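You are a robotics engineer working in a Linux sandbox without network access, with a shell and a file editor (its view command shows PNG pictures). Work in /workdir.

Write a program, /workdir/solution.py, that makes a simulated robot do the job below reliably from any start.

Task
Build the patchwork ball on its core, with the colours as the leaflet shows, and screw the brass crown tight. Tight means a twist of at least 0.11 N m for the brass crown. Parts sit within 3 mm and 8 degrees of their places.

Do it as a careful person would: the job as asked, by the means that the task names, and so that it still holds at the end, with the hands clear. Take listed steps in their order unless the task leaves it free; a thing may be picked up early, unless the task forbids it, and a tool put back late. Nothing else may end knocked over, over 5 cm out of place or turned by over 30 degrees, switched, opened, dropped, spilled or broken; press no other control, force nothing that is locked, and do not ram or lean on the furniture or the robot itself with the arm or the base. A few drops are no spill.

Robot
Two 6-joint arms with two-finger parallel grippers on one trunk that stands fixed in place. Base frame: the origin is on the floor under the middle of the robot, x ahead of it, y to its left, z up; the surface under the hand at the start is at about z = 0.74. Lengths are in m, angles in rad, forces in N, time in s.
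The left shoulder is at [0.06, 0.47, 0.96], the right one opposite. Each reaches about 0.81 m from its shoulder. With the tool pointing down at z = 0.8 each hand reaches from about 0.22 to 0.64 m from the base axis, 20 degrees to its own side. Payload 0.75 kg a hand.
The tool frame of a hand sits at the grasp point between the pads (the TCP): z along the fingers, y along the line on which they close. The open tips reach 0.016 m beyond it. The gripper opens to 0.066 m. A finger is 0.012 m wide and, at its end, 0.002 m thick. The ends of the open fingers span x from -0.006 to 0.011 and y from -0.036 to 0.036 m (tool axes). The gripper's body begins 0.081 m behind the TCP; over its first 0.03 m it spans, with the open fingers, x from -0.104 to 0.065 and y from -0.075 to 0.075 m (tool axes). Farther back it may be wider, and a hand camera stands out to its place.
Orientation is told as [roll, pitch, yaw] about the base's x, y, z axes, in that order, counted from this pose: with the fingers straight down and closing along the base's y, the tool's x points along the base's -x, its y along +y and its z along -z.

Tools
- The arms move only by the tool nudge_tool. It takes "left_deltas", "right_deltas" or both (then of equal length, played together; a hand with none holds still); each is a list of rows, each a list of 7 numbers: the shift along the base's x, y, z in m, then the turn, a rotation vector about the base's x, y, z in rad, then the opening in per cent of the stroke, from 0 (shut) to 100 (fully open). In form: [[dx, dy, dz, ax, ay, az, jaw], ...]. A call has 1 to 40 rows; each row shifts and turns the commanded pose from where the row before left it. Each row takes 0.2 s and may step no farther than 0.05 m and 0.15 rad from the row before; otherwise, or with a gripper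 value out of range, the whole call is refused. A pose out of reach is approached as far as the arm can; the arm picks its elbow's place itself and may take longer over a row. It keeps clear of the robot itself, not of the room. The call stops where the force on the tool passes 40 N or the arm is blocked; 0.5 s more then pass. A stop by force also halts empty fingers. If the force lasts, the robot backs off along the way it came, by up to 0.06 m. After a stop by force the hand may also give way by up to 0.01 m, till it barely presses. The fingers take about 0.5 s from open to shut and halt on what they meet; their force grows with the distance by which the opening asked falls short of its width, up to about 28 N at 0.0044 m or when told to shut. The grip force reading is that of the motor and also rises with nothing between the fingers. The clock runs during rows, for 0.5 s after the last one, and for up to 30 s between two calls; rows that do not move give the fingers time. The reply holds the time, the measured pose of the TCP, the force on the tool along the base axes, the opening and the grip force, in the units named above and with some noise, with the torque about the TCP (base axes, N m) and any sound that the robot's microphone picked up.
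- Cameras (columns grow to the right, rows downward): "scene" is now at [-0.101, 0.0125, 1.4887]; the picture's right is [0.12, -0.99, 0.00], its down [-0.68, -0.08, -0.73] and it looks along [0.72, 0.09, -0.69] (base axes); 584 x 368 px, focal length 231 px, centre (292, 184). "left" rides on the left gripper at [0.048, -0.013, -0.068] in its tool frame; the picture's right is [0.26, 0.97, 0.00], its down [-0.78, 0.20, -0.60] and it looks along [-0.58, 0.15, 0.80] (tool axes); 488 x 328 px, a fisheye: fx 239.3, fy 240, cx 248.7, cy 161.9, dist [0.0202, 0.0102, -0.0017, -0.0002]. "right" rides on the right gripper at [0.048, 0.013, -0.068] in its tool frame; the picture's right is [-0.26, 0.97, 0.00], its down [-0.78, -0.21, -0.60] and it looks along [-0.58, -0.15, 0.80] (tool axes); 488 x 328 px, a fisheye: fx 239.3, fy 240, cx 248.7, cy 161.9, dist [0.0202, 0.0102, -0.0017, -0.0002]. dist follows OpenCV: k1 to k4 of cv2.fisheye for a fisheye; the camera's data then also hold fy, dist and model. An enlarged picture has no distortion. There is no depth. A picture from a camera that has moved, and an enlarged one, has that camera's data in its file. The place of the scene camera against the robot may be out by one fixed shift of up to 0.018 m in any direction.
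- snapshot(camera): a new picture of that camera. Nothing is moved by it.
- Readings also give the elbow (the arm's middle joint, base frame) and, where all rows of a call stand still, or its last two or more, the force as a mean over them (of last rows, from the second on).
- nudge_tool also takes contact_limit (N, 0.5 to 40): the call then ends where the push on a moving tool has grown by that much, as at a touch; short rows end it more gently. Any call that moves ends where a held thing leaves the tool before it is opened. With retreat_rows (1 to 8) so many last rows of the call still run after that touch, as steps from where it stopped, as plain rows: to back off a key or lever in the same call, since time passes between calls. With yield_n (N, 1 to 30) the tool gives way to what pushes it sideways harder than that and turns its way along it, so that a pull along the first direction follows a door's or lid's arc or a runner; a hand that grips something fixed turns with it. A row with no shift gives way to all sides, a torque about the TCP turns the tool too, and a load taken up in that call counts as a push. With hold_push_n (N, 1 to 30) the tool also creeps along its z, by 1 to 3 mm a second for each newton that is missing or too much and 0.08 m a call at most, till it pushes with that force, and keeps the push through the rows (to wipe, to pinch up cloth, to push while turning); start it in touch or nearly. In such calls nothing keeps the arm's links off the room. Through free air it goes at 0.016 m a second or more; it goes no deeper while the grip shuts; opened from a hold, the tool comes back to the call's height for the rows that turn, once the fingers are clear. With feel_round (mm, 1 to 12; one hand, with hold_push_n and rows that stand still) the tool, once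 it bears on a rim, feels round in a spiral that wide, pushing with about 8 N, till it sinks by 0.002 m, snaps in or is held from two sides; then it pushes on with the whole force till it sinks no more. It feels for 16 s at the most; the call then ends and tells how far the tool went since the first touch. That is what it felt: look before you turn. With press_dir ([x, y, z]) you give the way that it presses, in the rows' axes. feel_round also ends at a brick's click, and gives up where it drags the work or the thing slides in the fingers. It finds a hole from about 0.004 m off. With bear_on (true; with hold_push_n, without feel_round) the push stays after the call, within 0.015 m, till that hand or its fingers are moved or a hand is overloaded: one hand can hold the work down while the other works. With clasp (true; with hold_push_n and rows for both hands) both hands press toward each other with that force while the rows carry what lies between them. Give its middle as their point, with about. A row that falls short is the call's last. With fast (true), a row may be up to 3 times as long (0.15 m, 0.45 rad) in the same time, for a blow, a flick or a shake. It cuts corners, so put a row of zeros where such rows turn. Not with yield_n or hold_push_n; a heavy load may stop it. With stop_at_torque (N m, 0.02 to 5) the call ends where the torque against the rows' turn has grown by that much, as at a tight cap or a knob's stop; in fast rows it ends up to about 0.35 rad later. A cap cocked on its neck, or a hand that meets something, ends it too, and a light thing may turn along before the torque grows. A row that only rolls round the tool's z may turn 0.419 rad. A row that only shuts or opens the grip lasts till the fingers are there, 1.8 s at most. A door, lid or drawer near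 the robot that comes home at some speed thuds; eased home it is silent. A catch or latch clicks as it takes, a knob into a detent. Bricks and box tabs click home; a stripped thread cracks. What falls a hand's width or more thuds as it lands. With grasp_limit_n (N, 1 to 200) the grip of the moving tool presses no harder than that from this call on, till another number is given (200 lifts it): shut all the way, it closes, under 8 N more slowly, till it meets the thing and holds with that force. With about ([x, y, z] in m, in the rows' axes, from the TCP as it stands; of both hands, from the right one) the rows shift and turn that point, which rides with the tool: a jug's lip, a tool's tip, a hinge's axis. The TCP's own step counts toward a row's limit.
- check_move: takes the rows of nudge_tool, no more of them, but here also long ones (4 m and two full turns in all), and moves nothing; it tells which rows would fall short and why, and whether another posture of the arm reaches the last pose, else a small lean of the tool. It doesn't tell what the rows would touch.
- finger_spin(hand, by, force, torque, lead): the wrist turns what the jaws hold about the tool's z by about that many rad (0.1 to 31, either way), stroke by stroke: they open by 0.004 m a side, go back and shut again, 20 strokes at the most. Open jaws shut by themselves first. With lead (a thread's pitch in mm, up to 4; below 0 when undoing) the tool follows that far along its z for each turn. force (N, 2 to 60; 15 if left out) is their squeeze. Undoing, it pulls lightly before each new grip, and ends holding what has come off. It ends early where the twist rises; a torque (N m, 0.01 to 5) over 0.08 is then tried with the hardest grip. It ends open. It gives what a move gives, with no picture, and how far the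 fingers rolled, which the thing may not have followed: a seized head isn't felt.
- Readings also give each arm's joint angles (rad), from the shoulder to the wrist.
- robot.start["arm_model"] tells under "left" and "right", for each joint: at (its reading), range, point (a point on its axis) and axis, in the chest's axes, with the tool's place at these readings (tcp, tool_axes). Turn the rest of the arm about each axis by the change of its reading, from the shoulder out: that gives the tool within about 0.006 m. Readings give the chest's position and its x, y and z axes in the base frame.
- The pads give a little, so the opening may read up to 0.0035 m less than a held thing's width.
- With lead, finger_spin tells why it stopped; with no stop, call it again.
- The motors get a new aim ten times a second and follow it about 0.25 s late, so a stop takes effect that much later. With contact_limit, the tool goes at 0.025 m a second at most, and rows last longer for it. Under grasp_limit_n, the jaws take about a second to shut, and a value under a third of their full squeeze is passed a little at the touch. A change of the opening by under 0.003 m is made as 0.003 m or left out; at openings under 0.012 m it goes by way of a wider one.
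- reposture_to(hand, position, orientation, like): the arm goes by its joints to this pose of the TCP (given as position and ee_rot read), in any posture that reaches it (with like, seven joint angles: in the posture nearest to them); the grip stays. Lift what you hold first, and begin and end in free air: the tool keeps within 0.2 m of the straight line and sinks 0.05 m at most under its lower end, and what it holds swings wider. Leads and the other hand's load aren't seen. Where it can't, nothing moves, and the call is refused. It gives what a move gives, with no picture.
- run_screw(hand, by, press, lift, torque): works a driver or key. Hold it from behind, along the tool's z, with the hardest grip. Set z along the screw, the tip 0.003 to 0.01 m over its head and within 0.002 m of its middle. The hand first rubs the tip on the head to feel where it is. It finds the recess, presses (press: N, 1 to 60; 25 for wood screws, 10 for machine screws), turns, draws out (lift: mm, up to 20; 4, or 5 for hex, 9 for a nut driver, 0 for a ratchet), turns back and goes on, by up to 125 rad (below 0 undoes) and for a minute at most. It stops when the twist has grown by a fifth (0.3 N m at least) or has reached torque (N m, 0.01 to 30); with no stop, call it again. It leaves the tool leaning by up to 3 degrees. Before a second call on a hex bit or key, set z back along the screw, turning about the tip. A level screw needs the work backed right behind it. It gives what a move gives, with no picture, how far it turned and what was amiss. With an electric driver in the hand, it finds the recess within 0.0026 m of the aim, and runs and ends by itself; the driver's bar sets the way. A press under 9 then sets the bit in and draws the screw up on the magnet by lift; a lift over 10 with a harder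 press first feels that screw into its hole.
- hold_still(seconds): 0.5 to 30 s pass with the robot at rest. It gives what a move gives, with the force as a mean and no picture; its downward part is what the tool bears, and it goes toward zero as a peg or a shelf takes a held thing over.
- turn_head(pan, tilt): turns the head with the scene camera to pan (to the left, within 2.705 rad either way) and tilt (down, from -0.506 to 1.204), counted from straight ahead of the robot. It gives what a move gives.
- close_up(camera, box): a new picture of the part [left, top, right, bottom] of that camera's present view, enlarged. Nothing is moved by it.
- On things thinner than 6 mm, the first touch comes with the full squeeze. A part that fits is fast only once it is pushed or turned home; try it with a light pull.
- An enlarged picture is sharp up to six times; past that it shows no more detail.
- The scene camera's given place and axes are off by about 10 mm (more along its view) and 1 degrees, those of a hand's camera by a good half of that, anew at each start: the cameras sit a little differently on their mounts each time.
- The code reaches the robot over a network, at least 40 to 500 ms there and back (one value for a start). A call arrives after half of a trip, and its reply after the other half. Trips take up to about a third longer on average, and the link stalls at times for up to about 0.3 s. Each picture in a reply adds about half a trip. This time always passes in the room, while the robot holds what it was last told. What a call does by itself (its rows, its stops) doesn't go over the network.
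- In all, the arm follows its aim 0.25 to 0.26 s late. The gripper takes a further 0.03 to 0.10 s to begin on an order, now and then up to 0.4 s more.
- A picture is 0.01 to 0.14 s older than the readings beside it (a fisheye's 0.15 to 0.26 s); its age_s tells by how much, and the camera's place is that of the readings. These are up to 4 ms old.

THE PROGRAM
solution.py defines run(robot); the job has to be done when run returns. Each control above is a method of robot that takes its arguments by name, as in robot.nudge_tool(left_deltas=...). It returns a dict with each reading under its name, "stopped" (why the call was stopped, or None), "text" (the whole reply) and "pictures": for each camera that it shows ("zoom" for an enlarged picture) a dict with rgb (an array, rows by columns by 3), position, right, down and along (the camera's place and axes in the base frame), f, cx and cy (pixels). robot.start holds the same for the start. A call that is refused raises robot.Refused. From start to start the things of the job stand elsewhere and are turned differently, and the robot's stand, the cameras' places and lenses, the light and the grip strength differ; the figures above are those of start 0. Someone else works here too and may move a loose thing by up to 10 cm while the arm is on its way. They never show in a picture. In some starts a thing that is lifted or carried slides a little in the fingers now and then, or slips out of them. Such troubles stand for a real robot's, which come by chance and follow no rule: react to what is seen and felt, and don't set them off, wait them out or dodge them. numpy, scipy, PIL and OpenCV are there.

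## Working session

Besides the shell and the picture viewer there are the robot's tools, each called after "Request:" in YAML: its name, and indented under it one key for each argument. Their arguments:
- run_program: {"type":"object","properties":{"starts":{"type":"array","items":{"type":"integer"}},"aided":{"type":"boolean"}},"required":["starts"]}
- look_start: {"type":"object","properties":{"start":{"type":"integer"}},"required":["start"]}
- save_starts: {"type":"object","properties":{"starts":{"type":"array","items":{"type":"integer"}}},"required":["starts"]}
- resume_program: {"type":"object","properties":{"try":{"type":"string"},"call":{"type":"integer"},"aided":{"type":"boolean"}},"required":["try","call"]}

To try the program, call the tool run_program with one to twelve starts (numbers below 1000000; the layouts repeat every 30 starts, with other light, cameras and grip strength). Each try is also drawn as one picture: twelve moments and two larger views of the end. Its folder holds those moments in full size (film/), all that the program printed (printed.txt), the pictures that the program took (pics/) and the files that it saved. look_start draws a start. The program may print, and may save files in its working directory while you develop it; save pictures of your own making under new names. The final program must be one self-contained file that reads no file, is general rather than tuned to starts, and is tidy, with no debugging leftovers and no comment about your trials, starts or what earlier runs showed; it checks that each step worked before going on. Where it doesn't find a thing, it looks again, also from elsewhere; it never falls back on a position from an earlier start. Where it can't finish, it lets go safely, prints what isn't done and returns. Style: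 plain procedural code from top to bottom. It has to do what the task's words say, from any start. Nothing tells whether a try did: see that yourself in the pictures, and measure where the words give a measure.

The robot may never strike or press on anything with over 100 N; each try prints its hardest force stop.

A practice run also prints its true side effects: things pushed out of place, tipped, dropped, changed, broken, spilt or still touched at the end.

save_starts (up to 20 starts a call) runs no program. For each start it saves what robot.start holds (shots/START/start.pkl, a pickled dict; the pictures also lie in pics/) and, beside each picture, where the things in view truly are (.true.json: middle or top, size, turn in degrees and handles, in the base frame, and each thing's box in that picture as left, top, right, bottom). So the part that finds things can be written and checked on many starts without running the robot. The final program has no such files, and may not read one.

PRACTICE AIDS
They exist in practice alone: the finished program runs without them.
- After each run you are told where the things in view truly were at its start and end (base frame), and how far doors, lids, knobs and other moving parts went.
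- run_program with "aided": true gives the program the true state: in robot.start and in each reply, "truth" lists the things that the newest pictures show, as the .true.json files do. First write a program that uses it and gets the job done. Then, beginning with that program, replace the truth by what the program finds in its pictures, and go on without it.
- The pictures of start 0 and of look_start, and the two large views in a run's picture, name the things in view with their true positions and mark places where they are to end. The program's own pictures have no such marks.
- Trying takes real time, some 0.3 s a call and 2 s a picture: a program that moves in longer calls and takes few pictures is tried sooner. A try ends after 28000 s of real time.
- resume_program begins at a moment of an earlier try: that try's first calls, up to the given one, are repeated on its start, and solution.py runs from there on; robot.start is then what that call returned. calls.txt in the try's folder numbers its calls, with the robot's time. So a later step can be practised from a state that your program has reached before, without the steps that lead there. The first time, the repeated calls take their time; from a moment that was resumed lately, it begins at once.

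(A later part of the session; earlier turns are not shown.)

```bash
cd /workdir; cat src/a_geometry.py src/b_models.py src/d_arm.py src/e_eyes.py src/f_kinds.py
```

```text
from itertools import islice, product

import cv2
import numpy as np
from numpy.linalg import inv, norm
from scipy.ndimage import gaussian_filter
from scipy.optimize import least_squares
from scipy.sparse import csr_matrix
from scipy.sparse.csgraph import dijkstra
from scipy.spatial import ConvexHull
from scipy.spatial.transform import Rotation

MM = 1e-3
DEG = np.pi / 180
TABLE = 0.74
UP = np.array([0.0, 0.0, 1.0])


# ---------------------------------------------------------------- frames

def turn(vector):
    return cv2.Rodrigues(np.array(vector, float))[0]


def rotvec(R):
    return Rotation.from_matrix(R).as_rotvec()


def frame(place=(0, 0, 0), R=None):
    T = np.eye(4)
    T[:3, 3] = place
    if R is not None:
        T[:3, :3] = R
    return T


def shift(x=0, y=0, z=0):
    return frame((x, y, z))


def about_x(angle):
    c, s = np.cos(angle), np.sin(angle)
    return np.array([[1, 0, 0, 0], [0, c, -s, 0], [0, s, c, 0], [0, 0, 0, 1]])


def about_y(angle):
    c, s = np.cos(angle), np.sin(angle)
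    return np.array([[c, 0, s, 0], [0, 1, 0, 0], [-s, 0, c, 0], [0, 0, 0, 1]])


def about_z(angle):
    c, s = np.cos(angle), np.sin(angle)
    return np.array([[c, -s, 0, 0], [s, c, 0, 0], [0, 0, 1, 0], [0, 0, 0, 1]])


def apply(T, points):
    return np.asarray(points) @ T[:3, :3].T + T[:3, 3]


def difference(A, B, pivot=(0, 0, 0)):
    """The shift of the pivot and the turn that lead from pose B to pose A."""
    return np.r_[apply(A, pivot) - apply(B, pivot), rotvec(A[:3, :3] @ B[:3, :3].T)]


def displaced(T, step, pivot=(0, 0, 0)):
    centre, R = apply(T, pivot), turn(step[3:])
    return frame(centre + step[:3] - R @ centre, R) @ T


def heading(T):
    return np.arctan2(T[1, 0], T[0, 0])


def wrap(angle):
    return (angle + np.pi) % (2 * np.pi) - np.pi


# ---------------------------------------------------------------- shapes (sizes in mm, as convex solids)

def circle(radius, z, count, at=(0, 0), phase=0):
    angles = phase + np.arange(count) * 2 * np.pi / count
    return np.c_[at[0] + radius * np.cos(angles), at[1] + radius * np.sin(angles), np.full(count, z)]


def lathe(profile, count, at=(0, 0), phase=0):
    return np.vstack([circle(radius, z, count, at, phase) for radius, z in profile])


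def solid(corners, spacing=1.5, crease=20):
    """A convex solid with its edges sampled as rows of place, direction, two face normals and sharpness."""
    corners = np.array(corners) * MM
    hull = ConvexHull(corners)
    edges = []
    for i, (triangle, neighbours) in enumerate(zip(hull.simplices, hull.neighbors)):
        for k, j in enumerate(neighbours):
            first, second = hull.equations[i, :3], hull.equations[j, :3]
            if j < i or first @ second > 0.99999:
                continue
            a, b = corners[np.delete(triangle, k)]
            count = max(1, round(norm(b - a) / spacing / MM))
            edges += [np.r_[a + t * (b - a), (b - a) / norm(b - a), first, second, first @ second < np.cos(crease * DEG)]
                      for t in (np.arange(count) + 0.5) / count]
    middle = corners.mean(0)
    return {"edges": np.array(edges), "planes": np.unique(hull.equations.round(6), axis=0), "corners": corners,
            "middle": middle, "radius": norm(corners - middle, axis=1).max()}


def hole_rim(radius, z, facing, at=(0, 0), count=24):
    normals = np.tile([0, 0, facing], (count, 1))
    along = circle(1, 0, count, phase=np.pi / 2)
    return {"edges": np.c_[circle(radius, z, count, at) * MM, along, normals, normals, np.ones(count)], "planes": None}


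def block(x, y, z):
    return solid([(a, b, c) for a in x for b in y for c in z], 1000)


def moved(shape, T):
    """The same shape, told in another frame."""
    parts = []
    for part in shape:
        edges = part["edges"].copy()
        edges[:, :3] = apply(T, edges[:, :3])
        edges[:, 3:12] = (edges[:, 3:12].reshape(-1, 3) @ T[:3, :3].T).reshape(-1, 9)
        parts.append(dict(part, edges=edges))
        if part["planes"] is not None:
            parts[-1].update(planes=part["planes"] @ inv(T), corners=apply(T, part["corners"]), middle=apply(T, part["middle"]))
    return parts


def segment_arc(z):
    """Points along a segment's round side at the height z."""
    radius = np.sqrt(56.73 ** 2 - (z + 6.1) ** 2)
    half = 30 * DEG - np.arcsin(1.3 / radius)
    return [[radius * np.cos(angle) - 1.25, radius * np.sin(angle), z] for angle in np.linspace(-half, half, 11)]


def segment_shape():
    """x points outward from the core's axis, z from the flat face to the pole."""
    corners = [[11.45, side * 5.85, z] for side in (-1, 1) for z in (0, 42)]
    corners += [corner for z in np.linspace(0, 42, 11) for corner in segment_arc(z)]
    return [solid(corners), hole_rim(3.6, 42, 1, (19.65, 0)), hole_rim(3.6, 0, -1, (19.65, 0))]


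def core_shape():
    """Foot, seat, hexagonal post, screw and six dowels, the first of them along x."""
    corner = 1 / np.cos(30 * DEG)
    post = [(10.55 * corner, 35.5), (10.55 * corner, 122.1), (7.05 * corner, 128.1)]
    return [solid(lathe([(60, 0), (60, 6.7)], 72), 3),
            solid(lathe([(28.75, 35), (28.75, 35.5)], 48), 3),
            solid(lathe(post, 6, phase=30 * DEG)),
            solid(lathe([(2.9, 128.1), (2.9, 138.9), (2.3, 139.5)], 16), crease=30),
            *[solid(lathe([(3.1, 35.5), (3.1, 124), (1.05, 127.15)], 12, at), 2.5, 50) for at in circle(19.65, 0, 6)]]


def finger_shapes(width):
    """Both fingers in the tool frame; only the edges near the tips are kept."""
    fingers = []
    for side in (-1, 1):
        tip = [[x, side * (width / MM / 2 + y), 16] for x in (-2.4, 7.4) for y in (0, 2.05)]
        root = [[x, side * (width / MM / 2 + y), -45] for x in (-25, 19.5) for y in (6.5, 30.1)]
        finger = solid(tip + root, crease=120)
        finger["edges"] = finger["edges"][finger["edges"][:, 2] > -0.022]
        fingers.append(finger)
    return fingers


SEGMENT = segment_shape()
CORE = core_shape()
RING = [solid(lathe([(55.2, 0), (56.5, 1), (56.5, 8), (55.2, 9)], 72), 3, 60), hole_rim(23.25, 9, 1, count=48)]
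CROWN = [solid(lathe([(28.5, 0), (28.5, 2), (7.3, 7)], 48), 2, 45), solid(lathe([(14, 16), (14, 28), (9, 32)], 12), crease=35)]


# ---------------------------------------------------------------- arms

SIDE = {"left": 1, "right": -1}
LOWEST = np.array([-3.054, -1.815, 0.035, -3.054, -1.833, -3.054])
HIGHEST = np.array([3.054, 1.2217, 3.107, 3.054, 2.199, 3.054])
FRICTION = np.array([3.5, 9.5, 6.0, 1.5, 0.5, 3.5]) * 1e-3  # how far a moving joint trails its command
DOWN = about_y(np.pi)
FULL_OPENING = 0.066
READINGS = {}
ARM = {hand: {"offset": np.zeros(6), "slack": np.zeros(6), "jaw": 100} for hand in SIDE}


def shoulder(hand):
    return np.array([0.06, 0.47 * SIDE[hand], 0.96])


def forward(hand, q):
    return (frame(shoulder(hand)) @ about_z(q[0]) @ about_y(q[1]) @ shift(0.0595, 0, 0.3) @ about_y(q[2])
            @ shift(z=0.3) @ about_z(q[3]) @ about_y(q[4]) @ about_z(q[5]) @ shift(z=0.1998))


def inverse(hand, T):
    """The joint angles for a tool pose, or None beyond the arm's length."""
    upper, bend = np.hypot(0.0595, 0.3), np.arctan2(0.0595, 0.3)
    wrist = T[:3, 3] - 0.1998 * T[:3, 2] - shoulder(hand)
    cosine = (wrist @ wrist - upper ** 2 - 0.09) / (0.6 * upper)
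    if abs(cosine) > 1:
        return None
    elbow = np.arccos(cosine)
    swing = np.arctan2(wrist[1], wrist[0])
    lean = np.arctan2(np.hypot(*wrist[:2]), wrist[2]) - np.arctan2(0.3 * np.sin(elbow), upper + 0.3 * cosine)
    M = (about_z(swing) @ about_y(lean + elbow)).T @ T
    return np.array([swing, lean - bend, elbow + bend, np.arctan2(M[1, 2], M[0, 2]),
                     np.arccos(np.clip(M[2, 2], -1, 1)), np.arctan2(M[2, 1], -M[2, 0])])


def motor_angles(hand):
    R = Rotation.from_euler("xyz", READINGS[hand + "_ee_rot"]).as_matrix()
    return inverse(hand, frame(READINGS[hand + "_position"], R) @ DOWN)


def joints(hand):
    return motor_angles(hand) + ARM[hand]["offset"]


def tool(hand):
    return forward(hand, joints(hand))


def opening(hand):
    return READINGS[hand + "_gripper_width"]


def sag(q):
    elbow, forearm = 0.306 * np.sin(q[1] + 0.196), 0.3 * np.sin(q[1] + q[2])
    return np.array([0, 0.05 * elbow + 0.031 * forearm, 0.031 * forearm, 0, 0, 0])


def commanded(hand, q, slack):
    """The pose to ask for so that the arm, sagging and trailing, comes to the joint angles q."""
    return forward(hand, q - ARM[hand]["offset"] + slack - sag(q))


def play(robot, hand, rows, **options):
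    """Send rows; tell whether all of them ran."""
    for first in range(0, len(rows), 40):
        reply = robot.nudge_tool(**{hand + "_deltas": rows[first:first + 40]}, **options)
        READINGS.update(reply)
        if reply["stopped"] or any("out of reach" in key for key in reply):
            ARM[hand]["slack"] = sag(joints(hand))
            return False
    return True


def follow(robot, hand, path, stride=0.045, rest=0, **options):
    """Go through a list of joint angles, leading each joint by what its friction holds back."""
    arm, q = ARM[hand], joints(hand)
    pose, rows = commanded(hand, q, arm["slack"]), []
    for goal in path:
        slack = np.where(abs(goal - q) > 1.5e-3, FRICTION * np.sign(goal - q), arm["slack"])
        count = 1
        while True:
            poses = [pose] + [commanded(hand, q + (goal - q) * t, arm["slack"] + (slack - arm["slack"]) * t)
                              for t in np.arange(1, count + 1) / count]
            steps = np.array([difference(b, a) for a, b in zip(poses, poses[1:])])
            excess = max(norm(steps[:, :3], axis=1).max() / stride, norm(steps[:, 3:], axis=1).max() / 0.145)
            if excess <= 1:
                break
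            count = int(np.ceil(count * excess))
        rows += [step + [arm["jaw"]] for step in steps.tolist()]
        pose, q, arm["slack"] = poses[-1], goal, slack
    return play(robot, hand, rows + [[0] * 6 + [arm["jaw"]]] * rest, **options)


def straight(hand, start, goal, spacing=0.02):
    """Joint angles along the straight way between two tool poses."""
    step = difference(goal, start)
    count = int(max(norm(step[:3]) / spacing, norm(step[3:]) / 0.14)) + 1
    return [inverse(hand, displaced(start, step * t)) for t in np.arange(1, count + 1) / count]


def settle(robot, hand, goal, tolerance=2 * MM):
    """Correct the tool's pose by its readings until it is within the tolerance."""
    for _ in range(6):
        miss, q, aim = difference(goal, tool(hand)), joints(hand), inverse(hand, goal)
        if aim is None or (norm(miss[:2]) < tolerance and abs(miss[2]) < 0.75 * tolerance):
            return
        follow(robot, hand, [q + 0.7 * (aim - q)], stride=0.003, rest=1)


def set_jaws(robot, hand, width, **options):
    ARM[hand]["jaw"] = float(np.clip(100 * width / FULL_OPENING, 0, 100))
    play(robot, hand, [[0] * 6 + [ARM[hand]["jaw"]]], **options)


# ---------------------------------------------------------------- hand cameras and their calibration

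SIGHTINGS = []  # measurements of the core, from which the joints' offsets and the cameras' mounts are learned
SITES = []  # the places (x, y, heading) at which the core has stood
CORE_PIVOT = (0, 0, 0.1)


def eye(hand):
    return tool(hand) @ ARM[hand]["mount"]


def close_view(robot, hand, centre, radius):
    """An enlarged view of a ball of space, or None if the hand's camera doesn't face it."""
    focal, middle, size = ARM[hand]["lens"]
    x, y, z = apply(inv(eye(hand)), centre)
    angle = np.arctan2(np.hypot(x, y), z)
    at = middle + focal * angle * np.array([x, y]) / np.hypot(x, y)
    half = np.clip(focal * np.arcsin(min(1, radius / norm([x, y, z]))), 40, size.min() / 2)
    at = np.clip(at, half, size - half)
    picture = robot.close_up(camera=hand, box=np.r_[at - half, at + half].astype(int).tolist())["pictures"]["zoom"]
    return as_view(picture, eye(hand), [(finger_shapes(opening(hand)), tool(hand))])


def learn_mount(robot, hand):
    """Find the camera's true place on the hand from how it sees the open fingers."""
    lens = robot.start["pictures"][hand]
    ARM[hand]["lens"] = lens["f"], np.array([lens["cx"], lens["cy"]]), np.array(lens["rgb"].shape[1::-1])
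    picture = robot.close_up(camera=hand, box=[84, 0, 412, 328])["pictures"]["zoom"]
    stated = inv(tool(hand)) @ stated_camera(picture)
    view, fingers = as_view(picture, stated), finger_shapes(opening(hand))
    light = view["tones"][..., 0]
    dark = np.clip((np.percentile(light, 75) - light) / 0.5, 0, 1).astype(np.float32)
    starts = [search(view, fingers, [frame(stated[:3, 2] * depth)], 0.012, (0, 0, 0), dark, keep=1)[0]
              for depth in (-0.016, -0.008, 0, 0.008, 0.016)]
    score, pose = max((fit(view, fingers, start, np.eye(4), [0.01] * 3 + [0.012] * 3, stated[:3, 3], dark)
                       for start in starts), key=score_of)
    ARM[hand]["mount"] = ARM[hand]["first mount"] = inv(pose) @ stated
    return score


def site_pose(site):
    return shift(site[0], site[1], TABLE) @ about_z(site[2])


def upright(pose):
    return site_pose([*pose[:2, 3], heading(pose)])


def calibrate():
    """Fit the joints' offsets, the cameras' mounts and the core's places to all sightings."""
    def unpack(values):
        for hand, part in zip(SIDE, values[:24].reshape(2, 12)):
            ARM[hand]["offset"] = part[:6]
            ARM[hand]["mount"] = ARM[hand]["first mount"] @ frame(part[6:9], turn(part[9:]))
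            ARM[hand]["learned"] = part
        SITES[:] = values[24:].reshape(-1, 3)

    def misfits(values):
        unpack(values)
        misses = [difference(forward(hand, angles + ARM[hand]["offset"]) @ ARM[hand]["mount"] @ seen,
                             site_pose(SITES[site]), CORE_PIVOT) / ([0.4 * MM] * 3 + [0.15 * DEG] * 3)
                  for hand, angles, seen, site in SIGHTINGS]
        tamed = [miss / (1 + miss @ miss / 50) ** 0.25 for miss in misses]
        return np.concatenate(tamed + [values[:24] / np.tile([2.5 * DEG] * 6 + [1.5 * MM] * 3 + [0.5 * DEG] * 3, 2)])

    values = np.concatenate([ARM[hand].get("learned", np.zeros(12)) for hand in SIDE] + SITES)
    unpack(least_squares(misfits, values, x_scale=0.01, max_nfev=8).x)


# ---------------------------------------------------------------- the kinds of things

def corners_of(shape):
    return np.vstack([part["corners"] for part in shape if part["planes"] is not None])


def lying(shape, middle, down, height=0):
    """The pose of a shape on the table, its middle over the origin and one of its own directions pointing down."""
    R = Rotation.align_vectors([-UP], [down])[0].as_matrix()
    T = frame(-R @ middle, R)
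    return shift(z=TABLE + height - apply(T, corners_of(shape))[:, 2].min()) @ T


def pinches(a, b, depth, cost, pad=2.5, beyond=0):
    """Grips from all sides that close on the points a and b (mm), the tips reaching past them by depth.

    Fingers that come slanting from above, where a segment tapers, reach farther still by up to beyond."""
    grips = []
    for first, second in ((a, b), (b, a)):
        y = np.subtract(second, first) / norm(np.subtract(second, first))
        x = np.cross(y, UP if y[2] == 0 else (0, 1, 0))
        chord = frame(np.add(a, b) / 2 * MM, np.c_[x, y, np.cross(x, y)])
        for spin in np.arange(0, 360, 5) * DEG:
            ahead = beyond * np.sin(spin) * abs(np.sin(spin)) * (np.cos(spin) < 0)
            grips.append({"pose": chord @ shift(ahead * MM) @ about_y(spin) @ shift(-pad * MM, 0, (depth - 16) * MM),
                          "cost": cost, "width": norm(np.subtract(a, b)) * MM})
    return grips


def all_round(grips, step):
    return [dict(grip, pose=about_z(angle * DEG) @ grip["pose"]) for angle in range(0, 360, step) for grip in grips]


def segment_grips():
    """The firmest grip is from a side face to the opposite corner; others serve to move a segment about."""
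    grips = pinches((22, 0, 0), (22, 0, 42), 4.5, 1.3)
    for z in (4, 8, 12, 16, 21, 26, 30):
        x, y, _ = segment_arc(z)[-1]
        chords = [((x, -y, z), (x, y, z), 1.8, 9), ((11.5, 0, z), (1.14 * x, 0, z), 1.2, 0)]
        for side in (-1, 1):
            corner, normal = np.array([x, -side * y, z]), np.array([-0.5, side * 0.866, 0])
            chords += [(corner - (0.67 + corner @ normal) * normal, corner, 0, 9),
                       ((11.5, -5.8 * side, z), (1.1 * x, 0.535 * y * side, z), 1.5, 0)]
        grips += [grip for a, b, cost, beyond in chords if beyond or z < 24
                  for grip in pinches(a, b, 4.5, cost + z / 25, beyond=beyond)]
    return grips


SEGMENT_MIDDLE = np.array([33.4, 0, 17]) * MM
FLAT, DOME = (lying(SEGMENT, SEGMENT_MIDDLE, down) for down in (-UP, (0.831, 0, 0.556)))
ON_SIDES = [lying(SEGMENT, SEGMENT_MIDDLE, (-0.5, 0.866 * side, 0)) for side in (-1, 1)]
PEGGED = lying(SEGMENT, SEGMENT_MIDDLE, UP, 0.012)
CROWN_MIDDLE = 0.014 * UP
CROWN_TOPPLED = [lying(CROWN, CROWN_MIDDLE, down) for down in ((0.836, 0.224, 0.5), UP)]
ON_TABLE, ON_REST = shift(z=TABLE), shift(z=TABLE + 0.024)

# period: the turn after which a kind looks the same; bulk: the room that it takes up; rests: how it can lie
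KINDS = {
    "segment": {"shape": SEGMENT, "middle": SEGMENT_MIDDLE, "radius": 0.034, "period": 360, "bulk": SEGMENT[:1],
                "rests": [FLAT, PEGGED, DOME, *ON_SIDES], "grips": segment_grips()},
    "ring": {"shape": RING, "middle": 0.0045 * UP, "radius": 0.057, "period": 10,
             "bulk": [solid(lathe([(57, 0), (57, 9)], 24))], "rests": [ON_REST, ON_TABLE],
             "grips": all_round(pinches((23.25, 0, 6.5), (56.5, 0, 6.5), 4, 0), 15)},
    "crown": {"shape": CROWN, "middle": CROWN_MIDDLE, "radius": 0.031, "period": 30, "bulk": CROWN,
              "rests": [ON_TABLE, *CROWN_TOPPLED],
              "grips": all_round(pinches((-13.5, 0, 22), (13.5, 0, 22), 8, 0, 0), 15)
              + all_round(pinches((-28.5, 0, 1), (28.5, 0, 1), 6, 1.5), 30)},
    "core": {"shape": CORE, "middle": 0.05 * UP, "radius": 0.075, "period": 60,
             "bulk": [solid(lathe([(61, 0), (61, 6.7), (29, 35.5)], 24)), *CORE[2:]], "rests": [ON_TABLE],
             "grips": all_round(pinches((-22.75, 0, 60), (22.75, 0, 60), 16, 0), 60)}}
HIGH_CORE_GRIPS = all_round(pinches((-22.75, 0, 112), (22.75, 0, 112), 12, 0), 60)
KIND_OF = {"core": "core", "ring": "ring", "crown": "crown", "red": "segment", "blue": "segment", "cream": "segment"}
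```

```bash
cd /workdir; cat src/g_finding.py src/h_planning.py
```

```text
# ---------------------------------------------------------------- finding things

THINGS = []  # each with its name, kind and pose
FIXTURES = []  # solids that stay where they are
SCENE = {"marks": [], "refuted": [], "core's way": []}
STANDING = [0.02, 0.02, 0.002, 0.025, 0.025, 0.3]  # how far a fit may stray for a thing that stands on something
LEANING = [0.02, 0.02, 0.008, 0.3, 0.3, 0.3]
CELL = 0.004
MAP = np.array([0.16, -0.76]) + CELL * np.dstack(np.mgrid[:180, :380])  # the x and y of each cell of the table's map


def core():
    return THINGS[0]


def middle(thing):
    return apply(thing["pose"], thing["kind"]["middle"])


def underside(thing):
    """How high over the table a thing's lowest point is."""
    return apply(thing["pose"], corners_of(thing["kind"]["bulk"]))[:, 2].min() - TABLE


def ramp(values, low, high):
    return np.clip((values - low) / (high - low), 0, 1).astype(np.float32)


def from_above(view, image, height):
    """A picture redrawn as a map of the level at that height; rows run along x, columns along y."""
    seen = apply(inv(view["eye"]), np.dstack([MAP, np.full(MAP.shape[:2], height)]))
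    at = np.where(seen[..., 2:] > 0.01, pixels(view, seen), -9).astype(np.float32)
    return cv2.remap(cv2.GaussianBlur(image, (0, 0), 1.5), at, None, cv2.INTER_LINEAR)


def colours(view):
    """How much each pixel looks like the bare table and like each thing, judged against the table's wood."""
    red, green, blue = cv2.split(cv2.GaussianBlur(np.log(view["rgb"].astype(np.float32) + 6), (0, 0), 1))
    warm, yellow = red - green, green - blue
    woody = (abs(warm - 0.26) < 0.14) & (abs(yellow - 0.38) < 0.2)
    warm, yellow, light = (channel - np.median(channel[woody]) for channel in (warm, yellow, green))
    greenish = 0.5 * yellow - warm
    return {"wood": ramp(abs(greenish), 0.1, 0.06) * ramp(abs(yellow), 0.3, 0.22),
            "red": ramp(warm, 0.2, 0.5) * ramp(greenish, -0.15, -0.3),
            "blue": ramp(yellow, -0.45, -0.65),
            "cream": ramp(greenish, 0.04, 0.09) * ramp(yellow, 0.3, 0.15) * ramp(yellow, -0.42, -0.32)
            * ramp(light, -0.6, -0.3),
            "pale": ramp(light, -0.1, 0.1) * ramp(yellow, 0.1, 0) * ramp(yellow, -0.6, -0.5),
            "ring": ramp(greenish, 0.06, 0.12) * ramp(yellow, 0.08, 0.18) * ramp(yellow, 0.7, 0.5),
            "crown": ramp(greenish, 0.05, 0.15) * ramp(yellow, 0.3, 0.5),
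            "core": ramp(light, -0.25, -0.5) * ramp(yellow, -0.05, -0.15) * ramp(yellow, -0.65, -0.5)
            * ramp(warm, 0.1, 0)}


def colour_share(view, name, shape, pose):
    """How much of what can be seen of a shape has the colour that goes with the name."""
    points = np.vstack([0.75 * part["corners"] + 0.25 * part["middle"] for part in shape if part["planes"] is not None])
    seen = apply(inv(view["eye"]) @ pose, points)
    for screen, place in view["screens"]:
        into = inv(place) @ view["eye"]
        seen = seen[~hidden(apply(into, seen), into[:3, 3], screen)]
    columns, rows = pixels(view, seen).round().astype(int).T
    inside = (columns >= 0) & (rows >= 0) & (columns < view["rgb"].shape[1]) & (rows < view["rgb"].shape[0])
    tint = colours(view)["pale" if name == "cream" else name]
    return tint[rows[inside], columns[inside]].sum() / max(inside.sum(), 0.3 * len(points))


def filled_in(mask, size):
    return cv2.morphologyEx(mask, cv2.MORPH_CLOSE, cv2.getStructuringElement(cv2.MORPH_ELLIPSE, (size, size)))


def cut_out(view, mask, centre, radius, size=192):
    """The part of a view and of its mask around a point, brought to a fixed size."""
    seen = apply(inv(view["eye"]), centre)
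    zoom = size / 2 / (view["f"] * radius / seen[2])
    offset = size / 2 - zoom * pixels(view, seen)
    rgb, mask = (cv2.warpAffine(image, np.c_[zoom * np.eye(2), offset], (size, size), borderMode=cv2.BORDER_REPLICATE)
                 for image in (view["rgb"], mask))
    cx, cy = zoom * view["centre"] + offset + 0.5
    return as_view({"rgb": rgb, "f": zoom * view["f"], "cx": cx, "cy": cy}, view["eye"]), mask


def best_fit(view, kind, poses, reach, spread, mask, keep=4):
    """The best of the poses, each slid by up to reach and then fitted, as (score, pose)."""
    starts = search(view, kind["shape"], poses, reach, kind["middle"], mask, keep, min(4, len(view["rgb"]) // 64))
    fits = [fit(view, kind["shape"], start, start, spread, kind["middle"], mask) for start in starts]
    return max(fits, key=score_of, default=(0.0, poses[0]))


def any_way_up(view, kind, place, mask):
    """For each way in which a thing can rest, its best fit near a place, as (score, pose)."""
    fits = []
    for rest in kind["rests"]:
        period = kind["period"] if abs(rest[2, 2]) > 0.9 else 360
        poses = [shift(*place[:2]) @ about_z(angle * DEG) @ rest for angle in range(0, period, 10)]
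        fits.append(best_fit(view, kind, poses, 0.025, STANDING, mask, 5))
    return fits


def plausibility(kind, pose):
    """Less where a closer look found nothing, and for a thing that lies toppled before any has been handled."""
    strikes = sum(norm(place - apply(pose, kind["middle"])) < 0.025 for place in SCENE["refuted"])
    return 0.85 ** (strikes + (not FIXTURES and abs(pose[2, 2]) < 0.9))


def candidates(view, tints, name, count, open_ground):
    """Try a thing's shape on the blobs of its colour; gives (score, name, pose) for each of them."""
    kind = KINDS[KIND_OF[name]]
    height = TABLE + 0.01 if name == "core" else apply(kind["rests"][0], kind["middle"])[2]
    chart, size = from_above(view, tints[name], height), kind["radius"] / CELL
    blobs = (cv2.GaussianBlur(chart, (0, 0), 0.5 * size) - cv2.GaussianBlur(chart, (0, 0), 1.3 * size)) * open_ground
    peaks = np.argwhere((blobs == cv2.dilate(blobs, np.ones((11, 11)))) & (blobs > 0.04))
    found = []
    for cell in peaks[np.argsort(-blobs[tuple(peaks.T)])][:count]:
        part, mask = cut_out(view, tints[name], np.r_[MAP[tuple(cell)], height + 0.04 * (name == "core")], kind["radius"] + 0.035)
        fits = any_way_up(part, kind, MAP[tuple(cell)], None if name == "core" else filled_in(mask, 9))
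        score, pose = max(fits, key=lambda found: found[0] * plausibility(kind, found[1]))
        if name != "core" and score > 0.25:
            score, pose = fit(part, kind["shape"], pose, pose, STANDING, kind["middle"],
                              colour_mask(part, kind["shape"], pose, kind["middle"], 0.003), (3, 2, 1, 1))
        inside = silhouette(part, kind["shape"], pose)
        around = cv2.dilate(inside, np.ones((31, 31))) - inside
        contrast = (mask * inside).sum() / (inside.sum() + 1) - (mask * around).sum() / (around.sum() + 1)
        score *= plausibility(kind, pose)
        found.append((score * (0.6 + 0.4 * ramp(contrast, 0.1, 0.35)) * (contrast > 0.05), name, pose))
    return found


def find_missing(view, ground):
    """Give a pose to those things without one that show in the view."""
    unexplained, found = np.ones(view["rgb"].shape[:2], np.uint8), []
    for thing in THINGS:
        if thing["pose"] is not None and thing["name"] == "core":
            unexplained &= 1 - cv2.dilate(silhouette(view, thing["kind"]["shape"], thing["pose"]), np.ones((5, 5)))
        elif thing["pose"] is not None:
            ground = ground * (norm(MAP - middle(thing)[:2], axis=2) > 0.025)
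    tints = {name: tint * unexplained for name, tint in colours(view).items()}
    for name in KIND_OF:
        count = sum(thing["name"] == name for thing in missing())
        if count:
            found += candidates(view, tints, name, 2 * count + 3, ground)
    for score, name, pose in sorted(found, key=score_of, reverse=True):
        thing = next((thing for thing in missing() if thing["name"] == name), None)
        if thing and score > 0.44:
            centre = apply(pose, thing["kind"]["middle"])
            if all(other["pose"] is None or norm((middle(other) - centre)[:2]) > 0.03 for other in THINGS):
                thing.update(pose=pose, doubt=0.025)
                if view["eye"] is SCENE["eye"]:
                    thing["ray"] = apply(inv(view["eye"]), centre)


def missing():
    return [thing for thing in THINGS if thing["pose"] is None and "grip" not in thing]


def table_top(view, tints):
    """The map cells that lie on the table, with the strip that the robot's own plate hides."""
    wood = cv2.morphologyEx((from_above(view, tints["wood"], TABLE) > 0.5).astype(np.uint8), cv2.MORPH_OPEN, np.ones((7, 7)))
    outlines, _ = cv2.findContours(wood, cv2.RETR_EXTERNAL, cv2.CHAIN_APPROX_SIMPLE)
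    seen = max(outlines, key=cv2.contourArea)
    return cv2.fillConvexPoly(np.zeros_like(wood), cv2.convexHull(np.vstack([seen, seen - np.int32([0, 16])])), 1)


# ---------------------------------------------------------------- keeping clear, and choosing grips

STANDOFF = 0.06
SPARE_OPENING = 0.016
RELEASE_OPENING = 0.008


def hand_points(width):
    """Points on the fingers, the gripper's body, its camera and the wrist, in the tool frame."""
    points = []
    for z in (16, 12, 7, 0, -10, -20, -32, -45, -57, -69):
        t = min(1.1, (16 - z) / 61)
        points += [(x, side * (width / MM / 2 + y), z) for side in (-1, 1) for y in (6.5 * t, 2.05 + 28 * t)
                   for x in np.linspace(-2.4 - 22.6 * t, 7.4 + 12.1 * t, 3)]
    points += [(x, y, -81) for x in np.linspace(-104, 65, 9) for y in np.linspace(-75, 75, 8)]
    points += [(x, y, -111) for x in (-104, 65) for y in np.linspace(-75, 75, 8)]
    points += [(x, y, -68) for x in (36, 60) for y in (-25, 0, 25)]
    return np.vstack([points, lathe([(60, -111), (55, -140), (50, -170), (50, -200)], 12)]) * MM


def padded(part, margin):
    return dict(part, planes=part["planes"] - [0, 0, 0, margin])


def obstacles(*ignored):
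    """The solids to keep clear of, with some more room around things that only the scene camera has seen."""
    solids = list(FIXTURES)
    for thing in THINGS:
        if thing["pose"] is not None and not any(thing is other for other in ignored):
            solids += [padded(part, 0.15 * thing["doubt"]) for part in moved(thing["kind"]["bulk"], thing["pose"])]
    return solids


def clearance(T, points, solids):
    """The least room left around points of the tool frame; the farther from the tips, the more they need."""
    need = np.clip(0.001 + 0.04 * (0.016 - points[:, 2]), 0.001, 0.005)
    points = apply(T, points)
    room = (points[:, 2] - TABLE - need).min()
    for part in solids:
        if norm(part["middle"] - T[:3, 3]) < part["radius"] + 0.23:
            near = ((points - part["middle"]) ** 2).sum(1) < (part["radius"] + 0.03) ** 2
            if near.any():
                gaps = (points[near] @ part["planes"][:, :3].T + part["planes"][:, 3]).max(1)
                room = min(room, (gaps - need[near]).min())
    return room


def strain(hand, T):
    """A cost that grows near the ends of the arm's range, and is infinite beyond them."""
    q = inverse(hand, T)
    if q is None:
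        return np.inf
    motors = q - ARM[hand]["offset"]
    spare = min(HIGHEST[1] - motors[1], (motors[2] - 0.4) / 3, (motors[4] - 0.12) / 2, (2.3 - abs(motors[3])) / 3,
                (HIGHEST[5] - 0.05 - abs(motors[5])) / 2, 1.9 - motors[4], 2.7 - motors[2])
    return np.inf if spare < 0.01 else 5 * max(0, 0.12 - spare)


def lean(T):
    return np.arccos(np.clip(-T[2, 2], -1, 1))


def standoff(hand, T, share=1.0):
    """A pose on the way in to T: back along the fingers, but more upright where the arm is nearly straight."""
    if strain(hand, T @ shift(z=-STANDOFF)) < 0.4:
        return T @ shift(z=-STANDOFF * share)
    return shift(z=0.6 * STANDOFF * share) @ T @ shift(z=-0.5 * STANDOFF * share)


def reach_cost(hand, T, width, solids):
    """What it costs to come in to a grip at T and to lift from there."""
    cost = 0
    way = [T, shift(z=0.04) @ T] + [standoff(hand, T, share) for share in (1, 0.5, 0.25)]
    for pose in way[:3]:
        cost = max(cost, strain(hand, pose))
        if cost == np.inf:
            return cost
    points, room = hand_points(min(FULL_OPENING, width + SPARE_OPENING)), 1
    for pose in way:
        room = min(room, clearance(pose, points, solids))
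        if room < 0:
            return np.inf
    return cost + 100 * max(0, 0.002 - room)


def level_pose(thing):
    """A thing's pose, raised by as much as it seems to be sunk in the table."""
    return shift(z=max(0, -underside(thing))) @ thing["pose"]


def ways_to_pick(thing, grips=None):
    """The (cost, hand, grip) by which a thing can be taken, the best first; grips that have missed cost more."""
    pose, solids, ways = level_pose(thing), obstacles(thing), []
    for grip in grips or thing["kind"]["grips"]:
        T = pose @ grip["pose"]
        if lean(T) < 62 * DEG:
            cost = grip["cost"] + lean(T) + 0.3 * thing.get("missed", []).count(grip["width"])
            ways += [(cost + strain(hand, T), hand, grip) for hand in SIDE]
    for cost, hand, grip in sorted(ways, key=score_of):
        cost += reach_cost(hand, pose @ grip["pose"], grip["width"], solids)
        if cost < np.inf:
            yield cost, hand, grip


def seat_pose(seat, grip):
    """Where a part belongs on the core; a round part's turn is counted from the grip on it."""
    if seat["hole"][0]:
        return seat["pose"]
    side = grip["pose"][:2, 3] if norm(grip["pose"][:2, 3]) > 0.02 else grip["pose"][:2, 1]
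    return seat["pose"] @ about_z(-np.arctan2(side[1], side[0]))


def way_to_seat(hand, grip, seats, solids):
    """The best (cost, seat, drop) for a thing in that grip: it is let go as low as the fingers fit."""
    best, points = (np.inf, None, None), hand_points(grip["width"] + RELEASE_OPENING)
    for seat in seats:
        T = core()["pose"] @ seat_pose(seat, grip) @ grip["pose"]
        if lean(T) > seat["lean"]:
            continue
        cost = max(strain(hand, shift(z=height) @ T) for height in (0, seat["entry"] + 0.02)) + 0.5 * lean(T)
        if cost < best[0]:
            for height in seat["drops"]:
                if len(seat["drops"]) > 1 and clearance(shift(z=height) @ T, points, solids) < 0:
                    break
                best = min(best, (cost + 40 * height, seat, height), key=score_of)
    return best


def plan_fitting(things, seats):
    """The best (thing, hand, grip) that leads straight from the table to a seat, or None."""
    best, solids = (np.inf, None), obstacles()
    for thing in things:
        for cost, hand, grip in ways_to_pick(thing):
            if cost > best[0] or grip["cost"] > 1:
                break
            best = min(best, (cost + way_to_seat(hand, grip, seats, solids)[0], (thing, hand, grip)), key=score_of)
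    return best[1]


def cells_of(places):
    return ((places[..., :2] - MAP[0, 0]) / CELL).round().astype(np.int32)


def distance_map(solids):
    """For each map cell, how far it is from the footprints of the solids."""
    free = np.ones(MAP.shape[:2], np.uint8)
    for part in solids:
        cv2.fillConvexPoly(free, cv2.convexHull(cells_of(part["corners"])[:, ::-1].copy()), 0)
    return cv2.distanceTransform(free, cv2.DIST_L2, 5) * CELL


def free_spots(hand, thing):
    """Places on the table, handy for that arm, that leave room around a thing and for the core's way."""
    points = MAP
    room = np.minimum(distance_map(obstacles(thing)), cv2.distanceTransform(SCENE["table"], cv2.DIST_L2, 5) * CELL - 0.05)
    for place in [core()["pose"][:2, 3], *SCENE["core's way"][::3]]:
        room = np.minimum(room, norm(points - place, axis=2) - 0.1)
    room -= thing["kind"]["radius"]
    merit = np.minimum(room, 0.06) - 0.3 * abs(norm(points - shoulder(hand)[:2], axis=2) - 0.4) - 0.03 * abs(points[..., 1])
    merit[(room < 0.01) | (points[..., 0] < 0.24 + thing["kind"]["radius"])] = -np.inf
    spots = []
    while len(spots) < 4 and merit.max() > -np.inf:
        spots.append(points[np.unravel_index(merit.argmax(), merit.shape)])
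        merit[norm(points - spots[-1], axis=2) < 0.06] = -np.inf
    return spots


def ways_to_table(hand, grip, spots, stances, solids, height):
    """The ways to let a thing go at a height over the table, the best first, as (cost, pose, where it rolls to)."""
    ways, solids = [], [padded(part, 0.008) for part in solids]
    for order, stance in enumerate(stances):
        if lean(stance @ grip["pose"]) < 61 * DEG + height / 0.05:
            for rank, spot in enumerate(spots):
                for place in (shift(*spot) @ about_z(angle * DEG) for angle in range(0, 360, 30)):
                    pose = shift(z=height) @ place @ stance
                    cost = 0.5 * min(order, 4) + 0.2 * rank + lean(pose @ grip["pose"]) + strain(hand, pose @ grip["pose"])
                    ways.append((cost + 0.1 * abs(wrap(heading(pose) - np.pi)), pose, place @ stances[0]))
    for cost, pose, rest in sorted(ways, key=score_of):
        if cost < np.inf and reach_cost(hand, pose @ grip["pose"], grip["width"] - 0.006, solids) < np.inf:
            yield cost, pose, rest


def tilted_crown(tilt):
    return [lying(CROWN, CROWN_MIDDLE, down) for down in circle(np.sin(tilt), -np.cos(tilt), 12)]


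def stances_for(thing):
    """How a thing may be let go on the table so that it ends as it is needed; a segment rolls onto its dome."""
    if thing["kind"] is not KINDS["segment"]:
        return [ON_TABLE] + (tilted_crown(40 * DEG) if thing["name"] == "crown" else [])
    lower = "seats" in thing and thing["seats"][0]["pose"][2, 2] < 0
    angles = (124, 150, 175, 100, 80) if lower else (0, 15, 30, 42)
    return [lying(SEGMENT, SEGMENT_MIDDLE, (np.sin(angle * DEG), 0, -np.cos(angle * DEG))) for angle in angles]


def plan_setting_down(hand, thing, stances):
    """The pose in which to let go of the load: if it can be, one from which its way to the seat goes on."""
    spots, wanted = free_spots(hand, thing), stances_for(thing)
    ways = [way for height in (0.005, 0.008)
            for way in islice(ways_to_table(hand, thing["grip"], spots, stances, obstacles(), height), 20)]
    for _, pose, rest in ways:
        resting = dict(thing, pose=rest, doubt=0.004)
        if abs(rest[2] - wanted[0][2])[:3].max() > 0.3:
            if plan_moving(resting, wanted):
                return pose
        elif "seats" not in thing or plan_fitting([resting], thing["seats"]):
            return pose
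    if ways:
        return ways[0][1]
    pose = shift(*spots[0]) @ DOWN @ inv(thing["grip"]["pose"])
    return shift(z=TABLE + 0.006 - min(apply(pose, corners_of(thing["kind"]["bulk"]))[:, 2].min(), -0.016)) @ pose


def plan_moving(thing, stances):
    """The best (hand, grip) by which a thing can be set down at a handy spot, or None."""
    best, solids = (np.inf, None), obstacles(thing)
    spots = {hand: free_spots(hand, thing) for hand in SIDE}
    for count, (cost, hand, grip) in enumerate(ways_to_pick(thing)):
        if cost > best[0] or (count > 10 and best[1]):
            break
        cost += next(ways_to_table(hand, grip, spots[hand], stances, solids, 0.001), [np.inf])[0]
        best = min(best, (cost, (hand, grip)), key=score_of)
    return best[1]


def plan_core_way():
    """The cheapest way, as map points, on which to slide the core to where both hands reach all round it."""
    if not core()["kind"]["grips"]:
        return core()["pose"][None, :2, 3]
    points = MAP[::2, ::2]
    far = [norm(points - shoulder(hand)[:2], axis=2) for hand in SIDE]
    fixed, loose = distance_map(FIXTURES)[::2, ::2], distance_map(obstacles(core())[len(FIXTURES):])[::2, ::2]
    fixed = np.minimum(fixed, cv2.distanceTransform(SCENE["table"], cv2.DIST_L2, 5)[::2, ::2] * CELL - 0.02)
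    toll = 1 + 30 * ramp(fixed, 0.075, 0.06) + 3 * ramp(fixed, 0.11, 0.07) + 4 * ramp(loose, 0.09, 0.07)
    toll += 30 * ramp(np.minimum(*far), 0.67, 0.72) + 1000 * (fixed < 0.06)
    graph = grid_to_graph(toll)
    start = norm(points - core()["pose"][:2, 3], axis=2).argmin()
    costs, previous = dijkstra(graph, indices=start, return_predecessors=True)
    unfit = 60 * np.maximum(0, np.maximum(*far) - 0.525) + 60 * np.maximum(0, 0.26 - points[..., 0])
    unfit += 0.6 * ramp(loose, 0.11, 0.07) + 1.5 * ramp(fixed, 0.11, 0.06)
    cells = [(2 * CELL * costs + unfit.ravel()).argmin()]
    while cells[-1] != start:
        cells.append(previous[cells[-1]])
    return points.reshape(-1, 2)[cells[::-1]]


def grid_to_graph(toll):
    index = np.arange(toll.size).reshape(toll.shape)
    inner, links = index[2:-2, 2:-2].ravel(), []
    for step in [(a, b) for a in range(-2, 3) for b in range(-2, 3) if np.gcd(a, b) == 1]:
        neighbours = inner + step[0] * toll.shape[1] + step[1]
        links.append([toll.ravel()[neighbours] * norm(step), inner, neighbours])
    weights, sources, targets = np.hstack(links)
    return csr_matrix((weights, (sources.astype(int), targets.astype(int))), shape=(toll.size, toll.size))


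def plan_slide(way):
    """The (hand, grip, end) for the longest straight pull along the way, or None."""
    start, solids = core()["pose"], obstacles(core())
    room = distance_map(solids)
    least = min(0.068, room[tuple(cells_of(start[:3, 3]))] - CELL)
    ways = list(ways_to_pick(core()))
    for end in way[norm(way - start[:2, 3], axis=1) < 0.16][:0:-1]:
        stops = start[:2, 3] + np.linspace(0, 1, 9)[:, None] * (end - start[:2, 3])
        if room[tuple(cells_of(stops).T)].min() < least:
            continue
        for _, hand, grip in ways:
            poses = [shift(*stop - start[:2, 3]) @ start @ grip["pose"] for stop in stops[::-2]]
            if lean(poses[0]) > 24 * DEG and all(reach_cost(hand, T, grip["width"], solids) < np.inf for T in poses):
                return hand, grip, end
    return None


def raised(hand, T, height):
    """The pose lifted to at least that height, and drawn toward the shoulder as far as the arm needs."""
    inward = (shoulder(hand) - T[:3, 3]) * [1, 1, 0]
    for pull in np.arange(0, 0.4, 0.02):
        pose = frame(pull * inward + UP * max(0, height - T[2, 3])) @ T
        q = inverse(hand, pose)
        if q is not None and (q[2] > 0.45 or height <= T[2, 3]):
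            return pose
    return T


def route(hand, goal):
    """Joint angles that lead up, across and down to a pose, no higher than is needed to pass over everything."""
    load = ARM[hand].get("load")
    points, start = hand_points(FULL_OPENING), tool(hand)
    solids = [padded(part, -0.025) if part["radius"] > 0.5 else part for part in obstacles()]  # walls have room to spare
    if load:
        points = np.vstack([points, apply(inv(load["grip"]["pose"]), corners_of(load["kind"]["bulk"]))])
    for height in TABLE + np.arange(0.22 if core().get("doubt", 1) > 0.02 else 0.04, 0.32, 0.03):
        first, last = raised(hand, start, height), raised(hand, goal, height)
        a, b = inverse(hand, first), inverse(hand, last)
        across = np.linspace(a, b, int(abs(b - a).max() / 0.1 + abs(b - a)[:3].max() / 0.04) + 2)
        need = np.clip(0.5 * norm(first[:2, 3] - last[:2, 3]) + 0.03 * abs(b - a).max(), 0.004, 0.018)
        if all(clearance(forward(hand, q), points, solids) > need for q in across):
            break
    up = straight(hand, start, first) + [a] if height > start[2, 3] else []
    down = [b] + straight(hand, last, goal) if height > goal[2, 3] else []
    return [q for q in up + [b] + down if q is not None]
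```

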